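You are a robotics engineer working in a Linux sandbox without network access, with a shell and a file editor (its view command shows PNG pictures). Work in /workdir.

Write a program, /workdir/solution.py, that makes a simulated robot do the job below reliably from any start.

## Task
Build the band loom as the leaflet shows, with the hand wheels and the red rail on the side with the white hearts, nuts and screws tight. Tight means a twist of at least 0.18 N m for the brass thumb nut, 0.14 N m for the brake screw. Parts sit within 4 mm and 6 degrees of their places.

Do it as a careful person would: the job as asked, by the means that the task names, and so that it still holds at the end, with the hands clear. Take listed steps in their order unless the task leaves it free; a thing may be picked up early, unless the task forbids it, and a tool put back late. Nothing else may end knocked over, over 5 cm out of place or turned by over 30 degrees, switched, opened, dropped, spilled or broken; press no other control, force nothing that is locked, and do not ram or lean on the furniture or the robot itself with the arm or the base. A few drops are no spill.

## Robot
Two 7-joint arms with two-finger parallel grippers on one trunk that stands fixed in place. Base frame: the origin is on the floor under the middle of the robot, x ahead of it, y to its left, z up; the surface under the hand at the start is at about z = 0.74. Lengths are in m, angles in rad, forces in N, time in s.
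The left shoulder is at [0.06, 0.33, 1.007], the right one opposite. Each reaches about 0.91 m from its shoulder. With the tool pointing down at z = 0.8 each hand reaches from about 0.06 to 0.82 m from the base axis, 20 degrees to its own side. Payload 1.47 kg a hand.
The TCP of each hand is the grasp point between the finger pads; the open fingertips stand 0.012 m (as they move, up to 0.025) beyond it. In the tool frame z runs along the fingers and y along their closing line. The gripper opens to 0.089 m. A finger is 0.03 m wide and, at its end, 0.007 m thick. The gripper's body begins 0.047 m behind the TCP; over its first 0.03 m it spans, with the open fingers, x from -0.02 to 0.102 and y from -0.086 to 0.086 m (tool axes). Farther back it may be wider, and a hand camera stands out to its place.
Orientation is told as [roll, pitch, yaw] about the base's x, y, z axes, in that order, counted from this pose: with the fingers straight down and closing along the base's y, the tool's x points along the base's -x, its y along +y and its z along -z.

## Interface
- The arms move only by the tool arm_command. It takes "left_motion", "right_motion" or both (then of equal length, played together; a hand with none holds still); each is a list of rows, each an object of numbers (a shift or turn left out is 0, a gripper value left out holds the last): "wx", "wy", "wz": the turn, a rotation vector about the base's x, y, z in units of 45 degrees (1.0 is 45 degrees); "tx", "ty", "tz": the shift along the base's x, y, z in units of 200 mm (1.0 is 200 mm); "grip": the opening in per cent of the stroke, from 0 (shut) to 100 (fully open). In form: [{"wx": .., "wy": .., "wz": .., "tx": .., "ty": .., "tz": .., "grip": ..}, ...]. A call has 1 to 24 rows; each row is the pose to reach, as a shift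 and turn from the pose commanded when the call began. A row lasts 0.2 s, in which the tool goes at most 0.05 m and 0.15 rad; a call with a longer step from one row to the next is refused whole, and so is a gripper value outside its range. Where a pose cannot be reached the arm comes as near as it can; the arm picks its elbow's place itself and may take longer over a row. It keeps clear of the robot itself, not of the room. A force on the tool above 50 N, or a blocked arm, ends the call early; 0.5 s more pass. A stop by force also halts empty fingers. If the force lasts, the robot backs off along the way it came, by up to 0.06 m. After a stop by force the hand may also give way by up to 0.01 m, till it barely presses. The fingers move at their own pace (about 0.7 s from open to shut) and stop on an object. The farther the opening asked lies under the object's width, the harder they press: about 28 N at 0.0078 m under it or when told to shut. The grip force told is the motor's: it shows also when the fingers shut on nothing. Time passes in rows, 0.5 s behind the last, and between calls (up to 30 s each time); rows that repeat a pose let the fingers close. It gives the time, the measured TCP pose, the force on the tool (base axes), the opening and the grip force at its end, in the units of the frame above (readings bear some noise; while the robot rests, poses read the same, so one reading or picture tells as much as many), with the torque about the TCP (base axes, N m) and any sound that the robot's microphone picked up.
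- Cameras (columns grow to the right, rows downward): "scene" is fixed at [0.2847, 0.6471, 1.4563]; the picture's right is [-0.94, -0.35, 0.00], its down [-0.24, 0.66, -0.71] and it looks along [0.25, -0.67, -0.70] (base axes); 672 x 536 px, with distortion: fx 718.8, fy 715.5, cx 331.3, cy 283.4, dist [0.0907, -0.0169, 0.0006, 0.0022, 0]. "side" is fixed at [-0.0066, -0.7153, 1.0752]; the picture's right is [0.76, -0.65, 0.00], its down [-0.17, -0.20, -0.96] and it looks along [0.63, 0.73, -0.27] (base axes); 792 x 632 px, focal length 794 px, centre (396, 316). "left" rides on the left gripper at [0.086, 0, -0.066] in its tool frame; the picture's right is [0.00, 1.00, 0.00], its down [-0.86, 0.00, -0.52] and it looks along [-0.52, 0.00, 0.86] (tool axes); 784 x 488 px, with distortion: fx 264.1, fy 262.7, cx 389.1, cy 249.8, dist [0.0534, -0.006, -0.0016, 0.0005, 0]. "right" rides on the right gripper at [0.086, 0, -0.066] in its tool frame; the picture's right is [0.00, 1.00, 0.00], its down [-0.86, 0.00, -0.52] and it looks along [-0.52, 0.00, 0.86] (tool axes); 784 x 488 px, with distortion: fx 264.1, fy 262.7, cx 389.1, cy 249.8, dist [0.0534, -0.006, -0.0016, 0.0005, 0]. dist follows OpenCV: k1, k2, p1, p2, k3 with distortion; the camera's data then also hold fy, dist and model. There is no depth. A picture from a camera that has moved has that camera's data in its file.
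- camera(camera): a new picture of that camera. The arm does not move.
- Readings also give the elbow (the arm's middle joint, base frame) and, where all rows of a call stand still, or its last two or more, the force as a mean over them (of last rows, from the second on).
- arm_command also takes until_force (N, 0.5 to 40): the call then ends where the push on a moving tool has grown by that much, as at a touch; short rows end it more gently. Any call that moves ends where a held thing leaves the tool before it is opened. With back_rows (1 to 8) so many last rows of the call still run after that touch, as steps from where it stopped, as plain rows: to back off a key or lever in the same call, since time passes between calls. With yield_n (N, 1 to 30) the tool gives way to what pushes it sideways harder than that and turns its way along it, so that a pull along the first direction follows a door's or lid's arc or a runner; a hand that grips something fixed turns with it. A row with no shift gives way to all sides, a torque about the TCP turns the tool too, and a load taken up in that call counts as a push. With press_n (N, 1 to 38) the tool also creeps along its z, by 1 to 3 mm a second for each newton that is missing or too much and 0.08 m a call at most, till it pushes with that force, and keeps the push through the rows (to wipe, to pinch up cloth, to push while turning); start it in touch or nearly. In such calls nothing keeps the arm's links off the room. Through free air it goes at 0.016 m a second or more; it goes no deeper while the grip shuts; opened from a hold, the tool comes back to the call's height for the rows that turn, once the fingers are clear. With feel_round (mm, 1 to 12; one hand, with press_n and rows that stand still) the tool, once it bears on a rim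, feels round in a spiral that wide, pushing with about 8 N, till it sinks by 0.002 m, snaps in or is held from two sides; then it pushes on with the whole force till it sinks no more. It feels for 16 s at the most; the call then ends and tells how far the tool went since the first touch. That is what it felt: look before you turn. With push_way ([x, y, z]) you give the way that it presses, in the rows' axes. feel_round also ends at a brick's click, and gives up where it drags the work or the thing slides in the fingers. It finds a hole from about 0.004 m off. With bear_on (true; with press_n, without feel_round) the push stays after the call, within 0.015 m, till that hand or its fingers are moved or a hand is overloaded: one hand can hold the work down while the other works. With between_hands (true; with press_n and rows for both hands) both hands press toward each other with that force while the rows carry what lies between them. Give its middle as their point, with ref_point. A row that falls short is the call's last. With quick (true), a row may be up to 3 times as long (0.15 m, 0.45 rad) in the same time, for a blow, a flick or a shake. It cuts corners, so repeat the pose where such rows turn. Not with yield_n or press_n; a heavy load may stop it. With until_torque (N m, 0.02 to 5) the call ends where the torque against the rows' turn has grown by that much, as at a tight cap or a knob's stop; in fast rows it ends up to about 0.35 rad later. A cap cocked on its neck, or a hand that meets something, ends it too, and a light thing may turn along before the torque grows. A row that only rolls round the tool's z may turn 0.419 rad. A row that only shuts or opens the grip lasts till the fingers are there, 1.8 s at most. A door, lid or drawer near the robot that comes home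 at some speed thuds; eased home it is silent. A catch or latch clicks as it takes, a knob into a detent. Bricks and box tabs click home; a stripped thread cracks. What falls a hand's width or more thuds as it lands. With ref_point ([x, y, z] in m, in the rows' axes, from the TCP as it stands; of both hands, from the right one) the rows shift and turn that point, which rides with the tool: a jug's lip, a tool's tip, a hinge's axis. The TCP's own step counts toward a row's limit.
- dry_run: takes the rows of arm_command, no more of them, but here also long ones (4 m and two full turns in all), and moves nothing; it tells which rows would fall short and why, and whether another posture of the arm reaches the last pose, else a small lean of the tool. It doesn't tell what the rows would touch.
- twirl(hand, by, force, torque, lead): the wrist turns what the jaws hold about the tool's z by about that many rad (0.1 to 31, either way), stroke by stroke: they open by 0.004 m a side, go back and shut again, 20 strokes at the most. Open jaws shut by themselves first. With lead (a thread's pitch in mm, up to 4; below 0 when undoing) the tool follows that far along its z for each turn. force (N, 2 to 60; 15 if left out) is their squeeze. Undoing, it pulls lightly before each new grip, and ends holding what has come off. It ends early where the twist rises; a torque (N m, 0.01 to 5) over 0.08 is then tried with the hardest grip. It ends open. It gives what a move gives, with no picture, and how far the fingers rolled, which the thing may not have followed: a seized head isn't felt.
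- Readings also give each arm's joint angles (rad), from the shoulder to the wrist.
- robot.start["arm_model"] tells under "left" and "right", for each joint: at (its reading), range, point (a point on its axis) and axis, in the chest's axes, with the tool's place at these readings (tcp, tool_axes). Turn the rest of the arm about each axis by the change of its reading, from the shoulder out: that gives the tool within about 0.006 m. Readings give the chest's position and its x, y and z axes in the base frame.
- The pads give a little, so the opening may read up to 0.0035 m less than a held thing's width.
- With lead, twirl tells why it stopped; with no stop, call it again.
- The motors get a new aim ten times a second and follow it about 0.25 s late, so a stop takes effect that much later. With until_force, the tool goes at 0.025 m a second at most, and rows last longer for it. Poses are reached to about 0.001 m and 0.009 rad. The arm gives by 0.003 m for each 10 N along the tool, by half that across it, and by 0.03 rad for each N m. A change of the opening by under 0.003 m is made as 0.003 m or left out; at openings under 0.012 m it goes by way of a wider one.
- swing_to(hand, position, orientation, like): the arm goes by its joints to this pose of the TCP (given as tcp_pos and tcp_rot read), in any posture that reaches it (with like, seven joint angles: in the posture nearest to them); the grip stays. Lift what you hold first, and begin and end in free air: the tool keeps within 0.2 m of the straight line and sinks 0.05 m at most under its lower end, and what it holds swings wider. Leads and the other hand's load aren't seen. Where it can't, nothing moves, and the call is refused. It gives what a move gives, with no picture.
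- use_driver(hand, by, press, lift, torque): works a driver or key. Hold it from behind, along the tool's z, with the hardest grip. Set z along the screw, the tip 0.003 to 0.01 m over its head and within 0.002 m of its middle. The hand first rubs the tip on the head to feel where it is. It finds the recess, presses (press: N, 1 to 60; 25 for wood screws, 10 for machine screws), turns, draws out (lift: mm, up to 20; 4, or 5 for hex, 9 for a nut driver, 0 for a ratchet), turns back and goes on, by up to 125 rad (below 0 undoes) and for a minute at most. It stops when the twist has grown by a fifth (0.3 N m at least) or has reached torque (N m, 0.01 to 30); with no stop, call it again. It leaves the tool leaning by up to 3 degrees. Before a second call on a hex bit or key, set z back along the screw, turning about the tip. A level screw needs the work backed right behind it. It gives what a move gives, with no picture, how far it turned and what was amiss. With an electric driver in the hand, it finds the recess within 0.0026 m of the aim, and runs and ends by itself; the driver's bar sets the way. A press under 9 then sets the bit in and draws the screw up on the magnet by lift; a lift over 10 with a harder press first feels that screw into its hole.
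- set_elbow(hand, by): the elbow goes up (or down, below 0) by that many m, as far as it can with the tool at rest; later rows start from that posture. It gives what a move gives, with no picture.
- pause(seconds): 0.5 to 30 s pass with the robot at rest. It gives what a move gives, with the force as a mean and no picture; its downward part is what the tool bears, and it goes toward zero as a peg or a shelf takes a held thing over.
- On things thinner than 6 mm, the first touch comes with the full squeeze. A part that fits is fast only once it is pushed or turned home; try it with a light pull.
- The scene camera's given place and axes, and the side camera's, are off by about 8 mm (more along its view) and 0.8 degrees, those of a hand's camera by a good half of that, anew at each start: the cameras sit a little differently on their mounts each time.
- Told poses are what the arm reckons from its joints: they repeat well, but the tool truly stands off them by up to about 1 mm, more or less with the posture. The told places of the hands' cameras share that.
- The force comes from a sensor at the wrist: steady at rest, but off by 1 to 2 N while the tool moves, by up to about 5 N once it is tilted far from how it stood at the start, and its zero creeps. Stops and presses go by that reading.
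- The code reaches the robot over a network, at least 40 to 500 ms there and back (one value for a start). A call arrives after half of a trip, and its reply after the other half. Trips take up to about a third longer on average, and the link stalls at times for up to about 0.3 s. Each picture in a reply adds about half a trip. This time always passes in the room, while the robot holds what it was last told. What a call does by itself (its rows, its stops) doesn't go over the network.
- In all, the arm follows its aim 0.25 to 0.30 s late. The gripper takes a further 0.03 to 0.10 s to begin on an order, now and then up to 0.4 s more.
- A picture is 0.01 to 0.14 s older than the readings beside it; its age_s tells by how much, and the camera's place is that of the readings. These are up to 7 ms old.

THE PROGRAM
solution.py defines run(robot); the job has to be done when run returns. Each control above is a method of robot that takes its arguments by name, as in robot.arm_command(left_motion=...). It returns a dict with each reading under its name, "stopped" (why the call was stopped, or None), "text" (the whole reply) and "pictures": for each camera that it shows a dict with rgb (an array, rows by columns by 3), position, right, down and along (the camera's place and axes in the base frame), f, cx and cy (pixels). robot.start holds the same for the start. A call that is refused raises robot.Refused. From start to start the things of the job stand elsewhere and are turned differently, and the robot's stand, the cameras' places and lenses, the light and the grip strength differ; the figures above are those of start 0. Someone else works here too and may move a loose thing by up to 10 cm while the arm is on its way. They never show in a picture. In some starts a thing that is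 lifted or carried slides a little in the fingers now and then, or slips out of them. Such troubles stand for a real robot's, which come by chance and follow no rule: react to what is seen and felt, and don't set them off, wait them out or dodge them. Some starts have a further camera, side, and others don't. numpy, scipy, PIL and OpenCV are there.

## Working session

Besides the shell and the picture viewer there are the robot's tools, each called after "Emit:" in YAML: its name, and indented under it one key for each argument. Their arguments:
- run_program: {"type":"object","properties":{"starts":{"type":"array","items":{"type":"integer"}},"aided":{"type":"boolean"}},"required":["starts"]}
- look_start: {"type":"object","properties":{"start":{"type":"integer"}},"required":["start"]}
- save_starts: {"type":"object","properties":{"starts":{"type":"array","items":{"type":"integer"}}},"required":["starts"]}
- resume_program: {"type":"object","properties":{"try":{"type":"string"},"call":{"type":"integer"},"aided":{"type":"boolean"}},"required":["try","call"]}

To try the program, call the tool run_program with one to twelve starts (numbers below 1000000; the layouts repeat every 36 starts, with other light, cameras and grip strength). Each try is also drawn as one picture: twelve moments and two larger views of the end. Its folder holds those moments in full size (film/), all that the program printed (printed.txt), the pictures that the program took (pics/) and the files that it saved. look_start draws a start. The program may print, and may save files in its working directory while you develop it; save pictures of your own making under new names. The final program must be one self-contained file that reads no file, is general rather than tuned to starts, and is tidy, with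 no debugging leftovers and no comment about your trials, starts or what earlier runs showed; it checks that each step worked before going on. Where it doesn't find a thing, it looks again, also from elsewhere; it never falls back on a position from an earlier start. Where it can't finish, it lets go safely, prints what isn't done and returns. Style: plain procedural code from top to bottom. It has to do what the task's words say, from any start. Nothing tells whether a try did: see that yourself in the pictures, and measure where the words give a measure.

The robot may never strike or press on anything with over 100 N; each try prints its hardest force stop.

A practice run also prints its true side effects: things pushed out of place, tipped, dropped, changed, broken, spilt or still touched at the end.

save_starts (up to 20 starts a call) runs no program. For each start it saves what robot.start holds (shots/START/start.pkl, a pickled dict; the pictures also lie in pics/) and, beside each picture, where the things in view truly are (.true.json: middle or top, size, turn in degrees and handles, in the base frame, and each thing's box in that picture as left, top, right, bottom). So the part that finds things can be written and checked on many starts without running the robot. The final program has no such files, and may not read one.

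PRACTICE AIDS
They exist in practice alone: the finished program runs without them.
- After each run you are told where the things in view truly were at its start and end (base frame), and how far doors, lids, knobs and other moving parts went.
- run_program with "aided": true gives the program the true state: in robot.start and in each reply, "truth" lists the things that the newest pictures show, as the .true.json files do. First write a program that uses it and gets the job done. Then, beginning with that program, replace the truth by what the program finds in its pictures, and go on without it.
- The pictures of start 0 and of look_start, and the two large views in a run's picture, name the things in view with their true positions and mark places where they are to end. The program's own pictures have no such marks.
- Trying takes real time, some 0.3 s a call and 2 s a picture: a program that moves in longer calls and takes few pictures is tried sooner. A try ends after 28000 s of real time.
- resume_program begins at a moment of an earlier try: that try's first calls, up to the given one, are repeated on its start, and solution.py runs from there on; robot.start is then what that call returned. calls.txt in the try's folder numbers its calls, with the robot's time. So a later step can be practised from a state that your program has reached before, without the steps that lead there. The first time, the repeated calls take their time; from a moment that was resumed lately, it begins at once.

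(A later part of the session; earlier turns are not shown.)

View /workdir/runs/003_start0/pics/002_left.png

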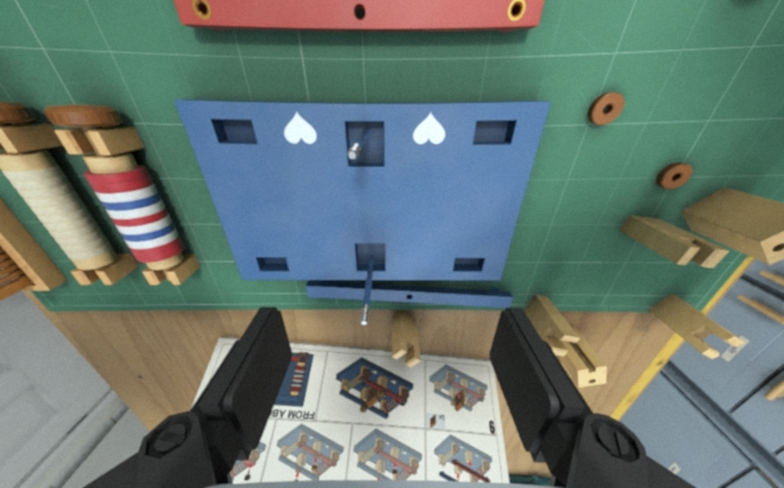

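View /workdir/runs/003_start0/pics/007_left.png

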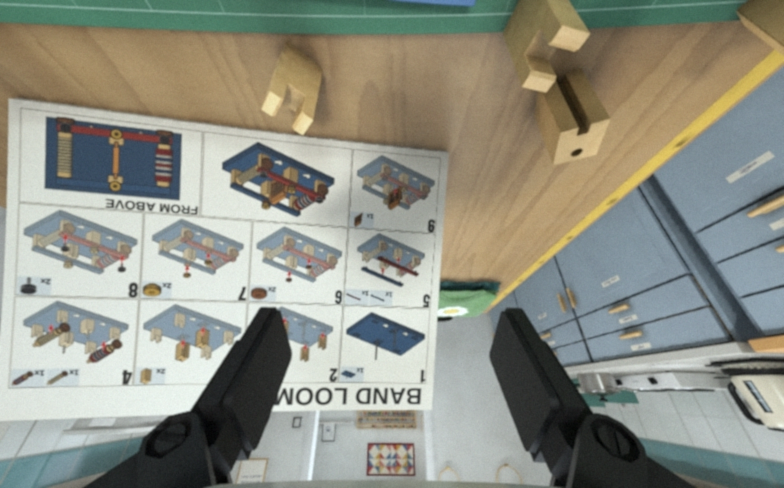

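View /workdir/runs/003_start0/pics/012_left.png

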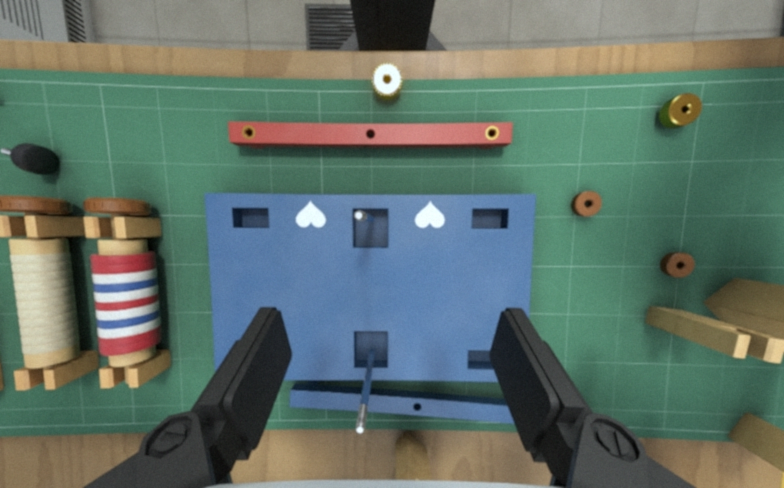

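View /workdir/runs/003_start0/pics/015_left.png

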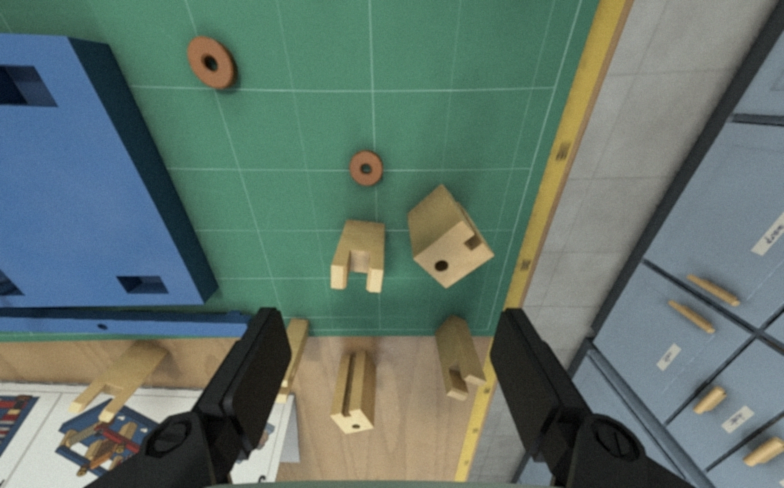

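View /workdir/runs/003_start0/pics/017_right.png

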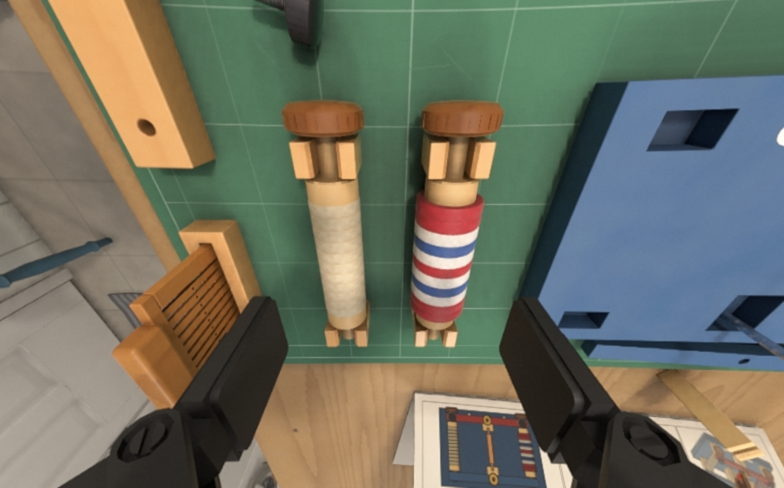

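View /workdir/runs/003_start0/pics/020_right.png

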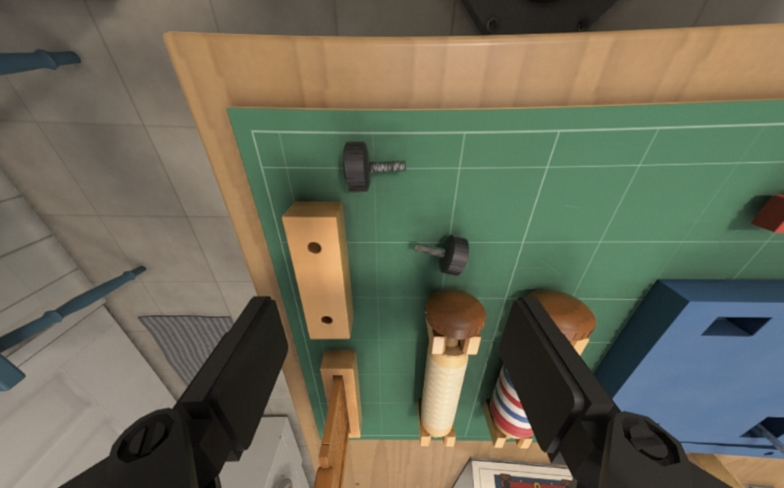

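```bash
cd /workdir && cat > dev/ex.py <<'E'
import numpy as np, time, os, sys, pickle
from scipy.spatial.transform import Rotation as Rot
R0=np.diag([-1.,1.,-1.])
S={'shots':[]}
def RPY(rpy): return Rot.from_euler('xyz',rpy,degrees=True).as_matrix()@R0
def pose(r,h):
    return np.array(r[h+'_tcp_pos']), Rot.from_euler('xyz',r[h+'_tcp_rot']).as_matrix()@R0
def init(robot):
    S['robot']=robot; S['r']=robot.start
    for h in('left','right'): S[h]=pose(robot.start,h)
def rep(tag,h,r):
    p,R=pose(r,h); pc,Rc=S[h]
    print(f"{tag} {h[0]} t={r['time']} p={np.round(p,4).tolist()} dp={np.round((p-pc)*1000,1).tolist()} dr={np.round(np.degrees(Rot.from_matrix(R@Rc.T).as_rotvec()),2).tolist()} F={r[h+'_contact_force']} T={r[h+'_wrist_torque']} gap={r[h+'_finger_gap']} gf={r[h+'_grasp_force']} stop={r['stopped']}")
def move(h,p,rpy,grip=None,hold=1,step=0.045,sync=False,**kw):
    robot=S['robot']
    Rb=RPY(rpy) if np.ndim(rpy)==1 else rpy
    p=np.array(p,float)
    while True:
        p0,Ra=S[h]
        d=p-p0; w=Rot.from_matrix(Rb@Ra.T).as_rotvec()
        n=int(max(np.linalg.norm(d)/step,np.linalg.norm(w)/0.14))+1
        ks=(list(range(1,n+1))+[n]*hold)
        last=len(ks)<=24; ks=ks[:24]
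        rows=[]
        for i in ks:
            t=d*i/n/0.2; v=w*i/n/(np.pi/4)
            row=dict(tx=t[0],ty=t[1],tz=t[2],wx=v[0],wy=v[1],wz=v[2])
            if grip is not None: row['grip']=grip/0.089*100
            rows.append(row)
        r=robot.arm_command(**{h+'_motion':rows},**kw)
        S['r']=r
        S[h]=(p0+d*ks[-1]/n, Rot.from_rotvec(w*ks[-1]/n).as_matrix()@Ra)
        rep('move',h,r)
        if r['stopped'] or sync:
            S[h]=pose(r,h); return r
        if last or ks[-1]==n: return r
def shot(c):
    r=S['robot'].camera(camera=c); p=r['pictures'][c]
    p['cam']=c; p['reading']={k:v for k,v in S['r'].items() if k not in('pictures','truth','text')}; p['truth']=r.get('truth')
    S['shots'].append(p); return p
def save(): pickle.dump(S['shots'],open('shots.pkl','wb'))
E
cat > solution.py <<'E'
import sys; sys.path.insert(0,'/workdir/dev')
from ex import *
def run(robot):
    init(robot)
    move('left',[0.35,0.4,1.05],[0,0,0])
    h='right'
    for p,rpy in [([0.5,-0.02,0.95],[0,0,0]),([0.48,-0.02,0.95],[0,25,0]),([0.5,-0.1,0.93],[0,15,0]),([0.5,0.06,0.93],[0,15,0]),
       ([0.55,-0.02,0.93],[0,25,0]),([0.66,-0.04,0.95],[0,-25,0]),([0.70,-0.06,0.96],[0,-15,0]),([0.70,0.04,0.96],[0,-15,0]),([0.68,-0.06,0.91],[0,-15,0]),([0.68,0.03,0.91],[0,-15,0]),([0.6,-0.02,0.95],[0,0,0])]:
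        r=move(h,p,rpy,hold=2); shot(h); print(r[h+'_joint angles'],r.get(h+" joints allow a turn about the tool's z of"))
    for y in (60,-60):
        print(y,robot.dry_run(right_motion=[dict(wz=y/45)])['text'])
    h='left'
    for y in (90,-90):
        print(y,robot.dry_run(left_motion=[dict(wz=y/45)])['text'])
    save()
E
```

```text
(no output)
```

Emit:
run_program:
  starts: [0]

```text
start 0: the program ran to its end; ended at 35 s after 27 calls; force stops 0; side effects: none; picture: runs/004_start0/film.png
truly, at the start (base frame, m): notched post middle [0.694, 0.022, 0.774], turned 49.0 degrees; notched post middle [0.54, 0.27, 0.782], turned -97.0 degrees; notched post middle [0.654, 0.354, 0.782], turned 150.0 degrees; notched post middle [0.657, 0.195, 0.782], turned 167.0 degrees; grooved post middle [0.524, 0.328, 0.782], turned -136.0 degrees; wooden washer middle [0.428, 0.187, 0.752], turned 14.0 degrees; grooved post middle [0.722, 0.253, 0.774], turned -70.0 degrees; wooden washer middle [0.487, 0.274, 0.752], turned 171.0 degrees; warp beam middle [0.512, -0.245, 0.77], turned -90.0 degrees; cloth beam middle [0.512, -0.315, 0.77], turned -90.0 degrees; brake rail middle [0.365, -0.02, 0.757], turned -90.0 degrees; plain rail middle [0.631, 0.026, 0.757], turned -94.0 degrees; rigid heddle middle [0.56, -0.405, 0.796], turned -90.0 degrees; brass thumb nut middle [0.317, -0.005, 0.755], turned -24.0 degrees; brass thumb nut middle [0.348, 0.255, 0.755], turned 123.0 degrees; brake screw middle [0.389, -0.33, 0.761], turned -70.0 degrees
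truly, at the end (base frame, m): notched post middle [0.694, 0.022, 0.774], turned 49.0 degrees; notched post middle [0.54, 0.27, 0.782], turned -97.0 degrees; notched post middle [0.654, 0.354, 0.782], turned 150.0 degrees; notched post middle [0.657, 0.195, 0.782], turned 167.0 degrees; grooved post middle [0.524, 0.328, 0.782], turned -136.0 degrees; wooden washer middle [0.428, 0.187, 0.752], turned 14.0 degrees; grooved post middle [0.722, 0.253, 0.774], turned -70.0 degrees; wooden washer middle [0.487, 0.274, 0.752], turned 171.0 degrees; warp beam middle [0.512, -0.245, 0.77], turned -90.0 degrees; cloth beam middle [0.512, -0.315, 0.77], turned -90.0 degrees; brake rail middle [0.365, -0.02, 0.757], turned -90.0 degrees; plain rail middle [0.631, 0.026, 0.757], turned -94.0 degrees; rigid heddle middle [0.56, -0.405, 0.796], turned -90.0 degrees; brass thumb nut middle [0.317, -0.005, 0.755], turned -24.0 degrees; brass thumb nut middle [0.348, 0.255, 0.755], turned 123.0 degrees; brake screw middle [0.389, -0.33, 0.761], turned -70.0 degrees
11] [5.411, -1.222]
move r t=7.9 p=[0.4796, -0.0207, 0.9494] dp=[-0.4, -0.7, -0.6] dr=[0.0, 0.21, -0.11] F=[0.1, -0.3, 0.1] T=[0.04, 0.02, -0.02] gap=0.0888 gf=0.0 stop=None
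[2.918, -0.862, -1.934, 1.368, -0.44, 1.695, -2.185] [5.411, -1.222]
move r t=10.2 p=[0.4999, -0.1005, 0.9295] dp=[-0.1, -0.5, -0.5] dr=[-0.0, 0.13, -0.0] F=[-0.1, -0.1, -0.1] T=[0.02, -0.01, -0.01] gap=0.0888 gf=0.0 stop=None
[2.585, -0.719, -1.845, 1.7, -0.513, 1.464, -2.29] [5.585, -1.047]
move r t=12.8 p=[0.4999, 0.0526, 0.9301] dp=[-0.1, -7.4, 0.1] dr=[0.06, 0.13, -0.01] F=[0.2, -0.4, -0.1] T=[0.05, 0.03, -0.02] gap=0.0888 gf=0.0 stop=None
[3.063, -1.166, -1.635, 1.229, -0.922, 1.751, -1.958] [4.887, -1.047]
move r t=15.5 p=[0.5508, -0.03, 0.9297] dp=[0.8, -10.0, -0.3] dr=[0.21, -0.02, -0.61] F=[-0.3, -0.1, -0.3] T=[0.0, -0.01, -0.02] gap=0.0888 gf=0.0 stop=None
[3.056, -1.218, -1.677, 0.942, -0.864, 1.96, -2.18] [0.0, 0.0]
move r t=18.8 p=[0.6601, -0.0475, 0.9496] dp=[0.1, -7.5, -0.4] dr=[0.1, -0.1, -0.12] F=[0.0, -0.3, 0.1] T=[0.05, -0.01, 0.03] gap=0.0888 gf=0.1 stop=None
[2.693, -1.025, -1.672, 1.595, -1.428, 1.281, -1.969] [5.061, -1.047]
move r t=21.2 p=[0.7004, -0.0683, 0.9599] dp=[0.4, -8.3, -0.1] dr=[0.17, 0.27, -0.13] F=[0.0, -0.2, 0.6] T=[0.02, 0.01, 0.01] gap=0.0888 gf=0.0 stop=None
[2.857, -1.1, -1.707, 1.21, -1.285, 1.457, -2.229] [5.411, -0.698]
move r t=23.9 p=[0.7006, -0.0102, 0.9606] dp=[0.6, -50.2, 0.6] dr=[0.17, 0.22, -0.07] F=[-0.2, -0.4, -0.1] T=[0.06, -0.05, 0.02] gap=0.0888 gf=0.1 stop=None
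[3.061, -1.241, -1.553, 1.004, -1.506, 1.606, -2.21] [5.236, -0.698]
move r t=26.6 p=[0.6804, -0.1096, 0.9101] dp=[0.4, -49.6, 0.1] dr=[0.17, -0.13, -0.24] F=[0.1, -0.4, 0.7] T=[0.05, 0.02, 0.02] gap=0.0888 gf=0.0 stop=None
[2.635, -1.299, -1.506, 1.491, -1.525, 1.511, -2.135] [5.236, -0.873]
move r t=29.9 p=[0.6806, -0.0181, 0.9102] dp=[0.6, -48.1, 0.2] dr=[0.17, -0.13, -0.24] F=[-0.2, -0.2, 0.3] T=[0.04, -0.03, 0.02] gap=0.0888 gf=0.0 stop=None
[2.916, -1.286, -1.573, 1.265, -1.525, 1.52, -2.091] [5.061, -0.873]
move r t=32.5 p=[0.6001, -0.0688, 0.9495] dp=[0.1, -48.8, -0.5] dr=[0.11, -0.23, -0.17] F=[0.2, -0.4, 0.4] T=[0.05, 0.02, 0.01] gap=0.0888 gf=0.1 stop=None
[2.749, -1.253, -1.415, 1.395, -1.281, 1.768, -2.082] [5.411, -0.873]
60 every row is in reach
-60 every row is in reach
90 every row is in reach
-90 left hand would fall short: row 1 (row 1: the arm would meet the robot's body; short by 0.0 m and 0.297 rad; another posture of the arm reaches the last pose)
```

```bash
cd /workdir && ls runs/004_start0/pics | grep png; python3 -c "
import pickle,cv2,numpy as np
S=pickle.load(open('runs/004_start0/shots.pkl','rb'))
def rect(p,O,U,V,w,h):
    u,v=np.meshgrid(np.arange(w),np.arange(h))
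    P=O+u[...,None]*U+v[...,None]*V-p['position']
    R=np.array([p['right'],p['down'],p['along']]); Q=P@R.T
    K=np.array([[p['f'],0,p['cx']],[0,p['fy'],p['cy']],[0,0,1]])
    uv,_=cv2.projectPoints(Q.reshape(-1,3),np.zeros(3),np.zeros(3),K,p['dist'])
    uv=uv.reshape(h,w,2).astype(np.float32)
    return cv2.remap(p['rgb'],uv[...,0],uv[...,1],cv2.INTER_CUBIC)
a=cv2.resize(S[9]['rgb'][::-1,::-1][140:488,120:660],None,fx=3.2,fy=3.2,interpolation=cv2.INTER_CUBIC)
cv2.imwrite('pics/a.png',a[...,::-1])
"
```

```text
000_left.png
000_right.png
000_scene.png
000_side.png
004_right.png
006_right.png
009_right.png
011_right.png
014_right.png
016_right.png
019_right.png
021_right.png
024_right.png
026_right.png
029_right.png
```

View /workdir/pics/a.png

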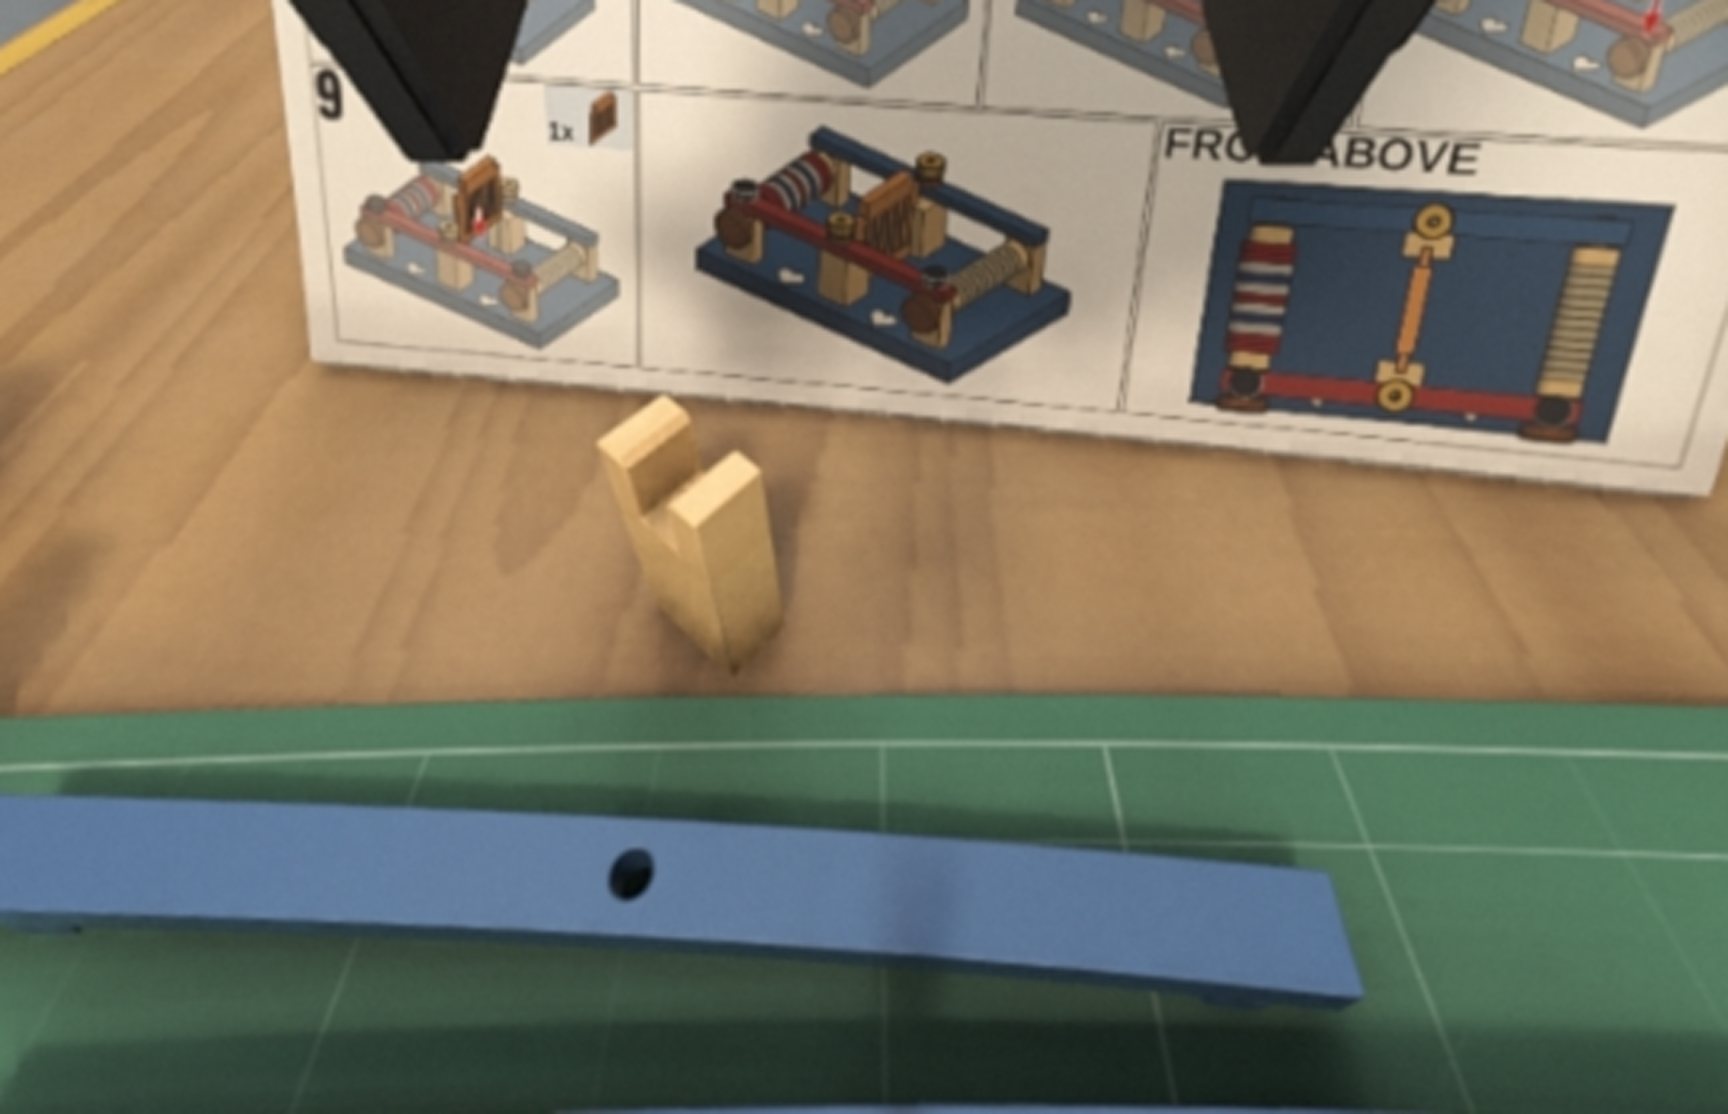

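```bash
cd /workdir && cat >> dev/ex.py <<'E'
def rodr(a,t):
    K=np.array([[0,-a[2],a[1]],[a[2],0,-a[0]],[-a[1],a[0],0]]); return np.eye(3)+np.sin(t)*K+(1-np.cos(t))*K@K
def fk(h,q):
    m=S['robot'].start['arm_model'][h] if 'model' not in S else S['model'][h]
    R=np.eye(3); t=np.array([0,0,1.007]); pts=[];ax=[]
    for a,p,d in zip(m['axis'],m['point'],np.array(q)-m['at']):
        a=np.array(a)/np.linalg.norm(a); p=np.array(p)
        pts.append(R@p+t); ax.append(R@a)
        Q=rodr(a,d); t=t+R@(p-Q@p); R=R@Q
    return R@np.array(m['tcp'])+t, R@np.array(m['tool_axes']).T, np.array(pts), np.array(ax)
def ik(h,p,R,q0=None):
    m=S['robot'].start['arm_model'][h] if 'model' not in S else S['model'][h]
    sg=-1 if h=='left' else 1
    sh=np.array(m['point'][0]); w=np.array(p)-R[:,2]*0.15
    az=np.arctan2(w[1]-sh[1],w[0]-sh[0])
    yaw=np.arctan2(R[1,0],R[0,0])
    j7=(-sg*(yaw-az)*1+np.pi)%(2*np.pi)-np.pi
    best=None
    for j in (j7,-j7):
        q=np.array([sg*az,0.2,0,1.6,0,1.3,j]) if q0 is None else np.array(q0)
        for it in range(60):
            P,Q,pts,ax=fk(h,q)
            e=np.r_[p-P,Rot.from_matrix(R@Q.T).as_rotvec()*0.3]
            J=np.r_[np.cross(ax,P-pts).T,ax.T*0.3]; J[:,2]=0
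            if np.linalg.norm(e)<1e-4: break
            dq=J.T@np.linalg.solve(J@J.T+1e-4*np.eye(6),e); q=q+dq/max(1,np.abs(dq).max()/0.4)
        q[6]=(q[6]+np.pi)%(2*np.pi)-np.pi
        if np.linalg.norm(e)<1e-3: return q
    return None
def swing(h,p,rpy):
    R=RPY(rpy) if np.ndim(rpy)==1 else rpy
    q=ik(h,np.array(p),R)
    r=S['robot'].swing_to(hand=h,position=list(map(float,p)),orientation=Rot.from_matrix(R@R0).as_euler('xyz').tolist(),like=q.tolist())
    S['r']=r; S[h]=(np.array(p,float),R); rep('swing',h,r); print('   want',np.round(q,2),'got',r[h+'_joint angles']); return r
E
cat > solution.py <<'E'
import sys; sys.path.insert(0,'/workdir/dev')
from ex import *
def go(h,p,rpy,**k):
    r=move(h,p,rpy,hold=2,**k); shot(h); print('   q',r[h+'_joint angles'],'ik',np.round(ik(h,np.array(p),RPY(rpy)),2))
def run(robot):
    init(robot)
    move('left',[0.3,0.45,1.05],[0,0,0])
    h='right'
    swing(h,[0.5,-0.1,1.0],[0,0,90])
    go(h,[0.5,-0.02,0.95],[0,0,90])
    go(h,[0.5,-0.06,0.95],[0,25,90])
    go(h,[0.5,-0.02,0.95],[0,0,140])
    go(h,[0.5,-0.02,0.95],[0,0,180])
    go(h,[0.5,-0.02,0.95],[0,25,180])
    go(h,[0.5,-0.02,0.95],[0,0,230])
    go(h,[0.5,-0.02,0.95],[0,0,270])
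    go(h,[0.5,0.03,0.95],[0,25,270])
    go(h,[0.46,0.09,0.85],[0,0,270])
    go(h,[0.46,0.09,0.95],[0,0,270])
    go(h,[0.5,-0.27,0.95],[0,0,270])
    go(h,[0.5,-0.27,0.86],[0,0,270])
    go(h,[0.5,-0.27,0.86],[0,0,180])
    go(h,[0.5,-0.38,0.90],[0,0,180])
    go(h,[0.56,-0.38,0.90],[0,0,90])
    go(h,[0.56,-0.40,0.90],[0,-25,90])
    go(h,[0.37,-0.36,0.82],[0,0,90])
    go(h,[0.37,-0.36,0.82],[0,0,30])
    go(h,[0.37,-0.11,0.81],[0,0,30])
    go(h,[0.37,-0.11,0.81],[0,-40,0])
    go(h,[0.35,-0.01,0.81],[0,-40,0])
    go(h,[0.35,-0.01,0.81],[0,0,0])
    for g in (0.07,0.05,0.03,0.015,0):
        go(h,[0.35,-0.01,0.81],[0,0,0],grip=g)
    save()
E
```

```text
(no output)
```

Emit:
run_program:
  starts: [0]

```text
start 0: the program ran to its end; ended at 88 s after 56 calls; force stops 0; side effects: none; picture: runs/005_start0/film.png
truly, at the start (base frame, m): notched post middle [0.694, 0.022, 0.774], turned 49.0 degrees; notched post middle [0.54, 0.27, 0.782], turned -97.0 degrees; notched post middle [0.654, 0.354, 0.782], turned 150.0 degrees; notched post middle [0.657, 0.195, 0.782], turned 167.0 degrees; grooved post middle [0.524, 0.328, 0.782], turned -136.0 degrees; wooden washer middle [0.428, 0.187, 0.752], turned 14.0 degrees; grooved post middle [0.722, 0.253, 0.774], turned -70.0 degrees; wooden washer middle [0.487, 0.274, 0.752], turned 171.0 degrees; warp beam middle [0.512, -0.245, 0.77], turned -90.0 degrees; cloth beam middle [0.512, -0.315, 0.77], turned -90.0 degrees; brake rail middle [0.365, -0.02, 0.757], turned -90.0 degrees; plain rail middle [0.631, 0.026, 0.757], turned -94.0 degrees; rigid heddle middle [0.56, -0.405, 0.796], turned -90.0 degrees; brass thumb nut middle [0.317, -0.005, 0.755], turned -24.0 degrees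; brass thumb nut middle [0.348, 0.255, 0.755], turned 123.0 degrees; brake screw middle [0.389, -0.33, 0.761], turned -70.0 degrees
truly, at the end (base frame, m): notched post middle [0.694, 0.022, 0.774], turned 49.0 degrees; notched post middle [0.54, 0.27, 0.782], turned -97.0 degrees; notched post middle [0.654, 0.354, 0.782], turned 150.0 degrees; notched post middle [0.657, 0.195, 0.782], turned 167.0 degrees; grooved post middle [0.524, 0.328, 0.782], turned -136.0 degrees; wooden washer middle [0.428, 0.187, 0.752], turned 14.0 degrees; grooved post middle [0.722, 0.253, 0.774], turned -70.0 degrees; wooden washer middle [0.487, 0.274, 0.752], turned 171.0 degrees; warp beam middle [0.512, -0.245, 0.77], turned -90.0 degrees; cloth beam middle [0.512, -0.315, 0.77], turned -90.0 degrees; brake rail middle [0.365, -0.02, 0.757], turned -90.0 degrees; plain rail middle [0.631, 0.026, 0.757], turned -94.0 degrees; rigid heddle middle [0.56, -0.405, 0.796], turned -90.0 degrees; brass thumb nut middle [0.317, -0.005, 0.755], turned -24.0 degrees; brass thumb nut middle [0.348, 0.255, 0.755], turned 123.0 degrees; brake screw middle [0.389, -0.33, 0.761], turned -70.0 degrees
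] dr=[-0.1, -0.06, 0.08] F=[0.2, 0.0, 0.1] T=[-0.01, 0.02, 0.0] gap=0.0888 gf=0.1 stop=None
   q [-0.173, -0.26, 0.084, 2.791, 0.035, 0.609, 2.496] ik [-0.1  -0.26  0.    2.79  0.    0.61  2.52]
move r t=67.0 p=[0.3701, -0.1094, 0.8106] dp=[0.1, 0.6, 0.6] dr=[-0.1, -0.06, 0.08] F=[0.5, -0.2, 0.5] T=[0.02, 0.07, -0.01] gap=0.0888 gf=0.0 stop=None
   q [-0.908, -0.133, 1.548, 2.557, 0.234, 0.6, 3.061] ik [ 0.62 -0.01  0.    2.56  0.    0.58 -3.05]
move r t=70.8 p=[0.3702, -0.1105, 0.8096] dp=[0.2, -0.5, -0.4] dr=[-0.09, 0.24, -0.07] F=[0.5, -0.1, 0.4] T=[0.02, 0.07, 0.03] gap=0.0888 gf=0.1 stop=None
   q [-0.723, -0.721, 1.955, 2.672, 1.847, -0.024, 2.686] ik [ 0.71 -0.08  0.    2.74 -1.76  0.44 -0.77]
move r t=73.3 p=[0.3493, -0.0098, 0.81] dp=[-0.7, 0.2, 0.0] dr=[-0.09, 0.24, -0.07] F=[0.6, -0.3, -0.1] T=[0.04, 0.05, 0.04] gap=0.0888 gf=0.2 stop=None
   q [-1.29, -0.527, 2.585, 2.26, 2.129, -0.49, 2.304] ik [ 1.    0.09  0.    2.54 -1.45  0.57 -0.84]
move r t=75.9 p=[0.3494, -0.0109, 0.8101] dp=[-0.6, -0.9, 0.1] dr=[-1.49, -6.19, -0.14] F=[0.7, -0.3, 0.4] T=[0.04, 0.1, 0.0] gap=0.0888 gf=0.1 stop=None
   q [-2.175, -0.52, 3.065, 1.803, 3.053, -0.775, 0.965] ik [ 0.83  0.14  0.    2.38  0.    0.62 -2.31]
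move r t=78.2 p=[0.349, -0.0107, 0.81] dp=[-1.0, -0.7, 0.0] dr=[-1.49, -6.13, -0.19] F=[0.2, -0.3, 0.2] T=[0.03, 0.03, 0.0] gap=0.0699 gf=0.1 stop=None
   q [-2.176, -0.52, 3.065, 1.803, 3.054, -0.775, 0.965] ik [ 0.83  0.14  0.    2.38  0.    0.62 -2.31]
move r t=80.6 p=[0.349, -0.0107, 0.81] dp=[-1.0, -0.7, 0.0] dr=[-1.49, -6.13, -0.19] F=[0.1, -0.1, 0.3] T=[0.0, 0.02, 0.0] gap=0.0501 gf=0.1 stop=None
   q [-2.176, -0.52, 3.065, 1.803, 3.054, -0.775, 0.965] ik [ 0.83  0.14  0.    2.38  0.    0.62 -2.31]
move r t=82.9 p=[0.349, -0.0107, 0.81] dp=[-1.0, -0.7, 0.0] dr=[-1.49, -6.13, -0.19] F=[0.4, -0.2, 0.1] T=[0.03, 0.05, -0.01] gap=0.03 gf=0.0 stop=None
   q [-2.176, -0.52, 3.065, 1.803, 3.054, -0.775, 0.965] ik [ 0.83  0.14  0.    2.38  0.    0.62 -2.31]
move r t=85.3 p=[0.349, -0.0107, 0.81] dp=[-1.0, -0.7, 0.0] dr=[-1.49, -6.13, -0.19] F=[0.1, -0.2, 0.2] T=[0.02, 0.01, 0.0] gap=0.0147 gf=0.1 stop=None
   q [-2.176, -0.52, 3.065, 1.803, 3.054, -0.775, 0.965] ik [ 0.83  0.14  0.    2.38  0.    0.62 -2.31]
move r t=87.6 p=[0.349, -0.0107, 0.81] dp=[-1.0, -0.7, 0.0] dr=[-1.49, -6.13, -0.19] F=[0.3, 0.0, 0.3] T=[0.0, 0.03, -0.01] gap=0.0 gf=23.0 stop=None
   q [-2.176, -0.52, 3.065, 1.803, 3.054, -0.775, 0.965] ik [ 0.83  0.14  0.    2.38  0.    0.62 -2.31]
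```

```bash
cd /workdir && ls runs; cut -c1-150 runs/005_start0/printed.txt
```

```text
003_start0
004_start0
005_start0
move l t=2.8 p=[0.2992, 0.4505, 1.0498] dp=[-0.8, 0.5, -0.2] dr=[-0.11, 0.0, 0.0] F=[-0.1, -0.2, 0.1] T=[0.03, -0.02, 0.0] gap=0.0888 gf=0.0 stop=None
swing r t=8.8 p=[0.5, -0.0997, 1.0004] dp=[0.0, 0.3, 0.4] dr=[-0.11, 0.0, -0.05] F=[-0.1, -0.1, 0.5] T=[0.01, -0.03, 0.0] gap=0.0888 gf=0.1 stop=None
   want [0.48 0.07 0.   1.86 0.   1.21 2.05] got [0.445, 0.07, 0.038, 1.861, -0.003, 1.21, 2.056]
move r t=10.7 p=[0.4998, -0.0195, 0.9504] dp=[-0.2, 0.5, 0.4] dr=[-0.11, 0.0, -0.05] F=[-0.3, -0.4, 0.1] T=[0.06, -0.05, 0.0] gap=0.0888 gf=0.0 stop=N
   q [0.529, 0.243, 0.096, 1.785, -0.028, 1.115, 2.204] ik [0.61 0.24 0.   1.79 0.   1.11 2.18]
move r t=13.5 p=[0.4999, -0.0598, 0.9504] dp=[-0.1, 0.2, 0.4] dr=[0.25, -0.16, 0.08] F=[0.3, 0.1, 0.1] T=[-0.01, 0.05, -0.01] gap=0.0888 gf=0.1 stop=N
   q [0.654, 0.384, 0.054, 1.587, -0.347, 1.468, 2.367] ik [ 0.7   0.39  0.    1.58 -0.33  1.47  2.36]
move r t=16.8 p=[0.5003, -0.0202, 0.9499] dp=[0.3, -0.2, -0.1] dr=[-0.11, -0.13, 0.09] F=[0.0, -0.1, 0.0] T=[0.02, -0.01, 0.0] gap=0.0888 gf=0.0 stop=
   q [0.447, 0.246, 0.185, 1.787, -0.054, 1.112, 1.347] ik [0.61 0.24 0.   1.79 0.   1.11 1.31]
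move r t=19.8 p=[0.4999, -0.0205, 0.9505] dp=[-0.1, -0.5, 0.5] dr=[0.0, -0.23, 0.21] F=[0.1, -0.3, 0.0] T=[0.05, 0.01, 0.0] gap=0.0888 gf=0.1 stop=Non
   q [0.384, 0.243, 0.255, 1.794, -0.07, 1.108, 0.658] ik [0.61 0.24 0.   1.79 0.   1.11 0.61]
move r t=22.5 p=[0.5, -0.0202, 0.9499] dp=[0.0, -0.2, -0.1] dr=[0.21, -0.04, 0.01] F=[0.3, 0.2, 0.2] T=[-0.02, 0.03, 0.0] gap=0.0888 gf=0.0 stop=None
   q [0.456, 0.045, 0.232, 2.162, -0.476, 0.642, 1.028] ik [ 0.69  0.04  0.    2.16 -0.46  0.64  1.02]
move r t=25.9 p=[0.4997, -0.0201, 0.95] dp=[-0.3, -0.1, 0.0] dr=[0.07, 0.09, -0.12] F=[0.0, -0.2, 0.0] T=[0.03, 0.01, -0.01] gap=0.0888 gf=0.1 stop=No
   q [0.353, 0.25, 0.29, 1.789, -0.077, 1.114, -0.202] ik [ 0.61  0.24  0.    1.79  0.    1.11 -0.26]
move r t=28.8 p=[0.4998, -0.0201, 0.9503] dp=[-0.2, -0.1, 0.3] dr=[0.11, -0.0, -0.01] F=[0.0, -0.2, 0.7] T=[0.03, -0.01, 0.01] gap=0.0888 gf=0.0 stop=
   q [0.286, 0.253, 0.363, 1.791, -0.098, 1.114, -0.89] ik [ 0.61  0.24  0.    1.79  0.    1.11 -0.96]
move r t=31.6 p=[0.4998, 0.0298, 0.9503] dp=[-0.2, -0.2, 0.3] dr=[0.21, -0.16, 0.03] F=[-0.1, -0.3, 0.5] T=[0.02, -0.04, -0.02] gap=0.0888 gf=0.1 stop
   q [0.152, 0.204, 0.452, 1.963, 0.393, 0.782, -1.237] ik [ 0.58  0.19  0.    1.95  0.51  0.82 -1.31]
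move r t=34.3 p=[0.46, 0.0893, 0.8497] dp=[0.0, -0.7, -0.3] dr=[0.11, -0.11, 0.1] F=[0.1, -0.4, -0.1] T=[0.05, 0.0, 0.0] gap=0.0888 gf=0.0 stop=None
   q [0.534, 0.508, 0.321, 1.731, -0.194, 0.932, -0.639] ik [ 0.81  0.49  0.    1.73  0.    0.92 -0.76]
move r t=36.9 p=[0.4595, 0.0896, 0.9501] dp=[-0.5, -0.4, 0.1] dr=[0.11, -0.11, 0.1] F=[0.1, -0.4, 0.3] T=[0.06, 0.0, 0.0] gap=0.0888 gf=0.0 stop=None
   q [0.52, 0.4, 0.351, 1.593, -0.145, 1.173, -0.67] ik [ 0.81  0.38  0.    1.59  0.    1.17 -0.76]
move r t=40.6 p=[0.5, -0.2705, 0.9498] dp=[0.0, -0.5, -0.2] dr=[0.29, -0.11, 0.1] F=[0.2, 0.1, 0.2] T=[-0.02, 0.03, 0.0] gap=0.0888 gf=0.0 stop=None
   q [0.07, -0.068, 0.063, 2.169, 0.01, 1.038, -1.447] ik [ 0.14 -0.07  0.    2.17  0.    1.04 -1.44]
move r t=43.0 p=[0.5001, -0.2698, 0.8599] dp=[0.1, 0.2, -0.1] dr=[0.11, 0.11, 0.1] F=[0.2, -0.3, 0.3] T=[0.04, 0.03, 0.0] gap=0.0888 gf=0.1 stop=None
   q [0.072, 0.068, 0.065, 2.293, -0.003, 0.782, -1.435] ik [ 0.14  0.07  0.    2.29  0.    0.78 -1.44]
move r t=47.3 p=[0.5003, -0.2702, 0.8599] dp=[0.3, -0.2, -0.1] dr=[0.0, 0.11, -0.09] F=[0.1, -0.6, 0.2] T=[0.08, 0.01, 0.0] gap=0.0888 gf=0.0 stop=Non
   q [0.124, 0.07, 0.012, 2.292, -0.002, 0.784, 0.138] ik [0.14 0.07 0.   2.29 0.   0.78 0.14]
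move r t=49.9 p=[0.4998, -0.38, 0.9005] dp=[-0.2, 0.0, 0.5] dr=[-0.0, 0.06, 0.03] F=[0.3, 0.1, 0.4] T=[-0.02, 0.04, 0.0] gap=0.0888 gf=0.0 stop=None
   q [-0.005, -0.003, -0.106, 2.248, 0.0, 0.899, -0.113] ik [-0.11 -0.01  0.    2.25  0.    0.9  -0.11]
move r t=54.2 p=[0.5598, -0.38, 0.9] dp=[-0.2, 0.0, 0.0] dr=[-0.0, 0.23, 0.18] F=[-0.1, 0.0, 0.1] T=[0.0, -0.01, 0.0] gap=0.0888 gf=0.0 stop=None
   q [0.054, 0.183, -0.161, 2.018, 0.035, 0.946, 1.442] ik [-0.1   0.18  0.    2.02  0.    0.94  1.47]
move r t=56.9 p=[0.5601, -0.4001, 0.8996] dp=[0.1, -0.1, -0.4] dr=[-0.02, -0.05, -0.01] F=[0.4, -0.1, 0.4] T=[-0.01, 0.04, 0.01] gap=0.0888 gf=0.1 sto
   q [-0.166, 0.284, -0.157, 1.901, 0.504, 1.157, 0.998] ik [-0.31  0.28  0.    1.9   0.46  1.14  1.03]
move r t=59.9 p=[0.3699, -0.3598, 0.8202] dp=[-0.1, 0.2, 0.2] dr=[-0.0, -0.0, 0.01] F=[0.5, 0.0, 0.3] T=[0.01, 0.06, 0.0] gap=0.0888 gf=0.0 stop=None
   q [-0.068, -0.258, -0.031, 2.791, -0.014, 0.607, 1.484] ik [-0.1  -0.26  0.    2.79  0.    0.61  1.47]
move r t=63.4 p=[0.3699, -0.3597, 0.8204] dp=[-0.1, 0.3, 0.4] dr=[-0.1, -0.06, 0.08] F=[0.2, 0.0, 0.1] T=[-0.01, 0.02, 0.0] gap=0.0888 gf=0.1 stop=Non
   q [-0.173, -0.26, 0.084, 2.791, 0.035, 0.609, 2.496] ik [-0.1  -0.26  0.    2.79  0.    0.61  2.52]
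move r t=67.0 p=[0.3701, -0.1094, 0.8106] dp=[0.1, 0.6, 0.6] dr=[-0.1, -0.06, 0.08] F=[0.5, -0.2, 0.5] T=[0.02, 0.07, -0.01] gap=0.0888 gf=0.0 stop=No
   q [-0.908, -0.133, 1.548, 2.557, 0.234, 0.6, 3.061] ik [ 0.62 -0.01  0.    2.56  0.    0.58 -3.05]
move r t=70.8 p=[0.3702, -0.1105, 0.8096] dp=[0.2, -0.5, -0.4] dr=[-0.09, 0.24, -0.07] F=[0.5, -0.1, 0.4] T=[0.02, 0.07, 0.03] gap=0.0888 gf=0.1 stop=
   q [-0.723, -0.721, 1.955, 2.672, 1.847, -0.024, 2.686] ik [ 0.71 -0.08  0.    2.74 -1.76  0.44 -0.77]
move r t=73.3 p=[0.3493, -0.0098, 0.81] dp=[-0.7, 0.2, 0.0] dr=[-0.09, 0.24, -0.07] F=[0.6, -0.3, -0.1] T=[0.04, 0.05, 0.04] gap=0.0888 gf=0.2 stop=No
   q [-1.29, -0.527, 2.585, 2.26, 2.129, -0.49, 2.304] ik [ 1.    0.09  0.    2.54 -1.45  0.57 -0.84]
move r t=75.9 p=[0.3494, -0.0109, 0.8101] dp=[-0.6, -0.9, 0.1] dr=[-1.49, -6.19, -0.14] F=[0.7, -0.3, 0.4] T=[0.04, 0.1, 0.0] gap=0.0888 gf=0.1 stop=N
   q [-2.175, -0.52, 3.065, 1.803, 3.053, -0.775, 0.965] ik [ 0.83  0.14  0.    2.38  0.    0.62 -2.31]
move r t=78.2 p=[0.349, -0.0107, 0.81] dp=[-1.0, -0.7, 0.0] dr=[-1.49, -6.13, -0.19] F=[0.2, -0.3, 0.2] T=[0.03, 0.03, 0.0] gap=0.0699 gf=0.1 stop=Non
   q [-2.176, -0.52, 3.065, 1.803, 3.054, -0.775, 0.965] ik [ 0.83  0.14  0.    2.38  0.    0.62 -2.31]
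move r t=80.6 p=[0.349, -0.0107, 0.81] dp=[-1.0, -0.7, 0.0] dr=[-1.49, -6.13, -0.19] F=[0.1, -0.1, 0.3] T=[0.0, 0.02, 0.0] gap=0.0501 gf=0.1 stop=None
   q [-2.176, -0.52, 3.065, 1.803, 3.054, -0.775, 0.965] ik [ 0.83  0.14  0.    2.38  0.    0.62 -2.31]
move r t=82.9 p=[0.349, -0.0107, 0.81] dp=[-1.0, -0.7, 0.0] dr=[-1.49, -6.13, -0.19] F=[0.4, -0.2, 0.1] T=[0.03, 0.05, -0.01] gap=0.03 gf=0.0 stop=Non
   q [-2.176, -0.52, 3.065, 1.803, 3.054, -0.775, 0.965] ik [ 0.83  0.14  0.    2.38  0.    0.62 -2.31]
move r t=85.3 p=[0.349, -0.0107, 0.81] dp=[-1.0, -0.7, 0.0] dr=[-1.49, -6.13, -0.19] F=[0.1, -0.2, 0.2] T=[0.02, 0.01, 0.0] gap=0.0147 gf=0.1 stop=Non
   q [-2.176, -0.52, 3.065, 1.803, 3.054, -0.775, 0.965] ik [ 0.83  0.14  0.    2.38  0.    0.62 -2.31]
move r t=87.6 p=[0.349, -0.0107, 0.81] dp=[-1.0, -0.7, 0.0] dr=[-1.49, -6.13, -0.19] F=[0.3, 0.0, 0.3] T=[0.0, 0.03, -0.01] gap=0.0 gf=23.0 stop=None
   q [-2.176, -0.52, 3.065, 1.803, 3.054, -0.775, 0.965] ik [ 0.83  0.14  0.    2.38  0.    0.62 -2.31]
```

```bash
cd /workdir && cat > dev/viz.py <<'E'
import cv2,numpy as np,pickle
def sheet(ims,path,cols=3,scale=1.0,labels=None):
    ims=[cv2.resize(np.ascontiguousarray(i),None,fx=scale,fy=scale,interpolation=cv2.INTER_CUBIC if scale>1 else cv2.INTER_AREA) for i in ims]
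    h=max(i.shape[0] for i in ims); w=max(i.shape[1] for i in ims)
    rows=(len(ims)+cols-1)//cols
    W=np.zeros((rows*h,cols*w,3),np.uint8)
    for k,i in enumerate(ims):
        if i.ndim==2: i=np.dstack([i]*3)
        i=np.ascontiguousarray(np.clip(i,0,255).astype(np.uint8))
        cv2.putText(i,str(labels[k] if labels else k),(4,16),0,0.55,(255,255,0),1)
        W[k//cols*h:k//cols*h+i.shape[0],k%cols*w:k%cols*w+i.shape[1]]=i
    cv2.imwrite(path,W[...,::-1])
E
python3 -c "
import sys; sys.path.insert(0,'dev')
from viz import *
S=pickle.load(open('runs/005_start0/shots.pkl','rb'))
k=[8,11,12,14,15,16,18,19,20]
sheet([S[i]['rgb'] for i in k],'pics/a.png',3,0.85,k)
"
```

```text
(no output)
```

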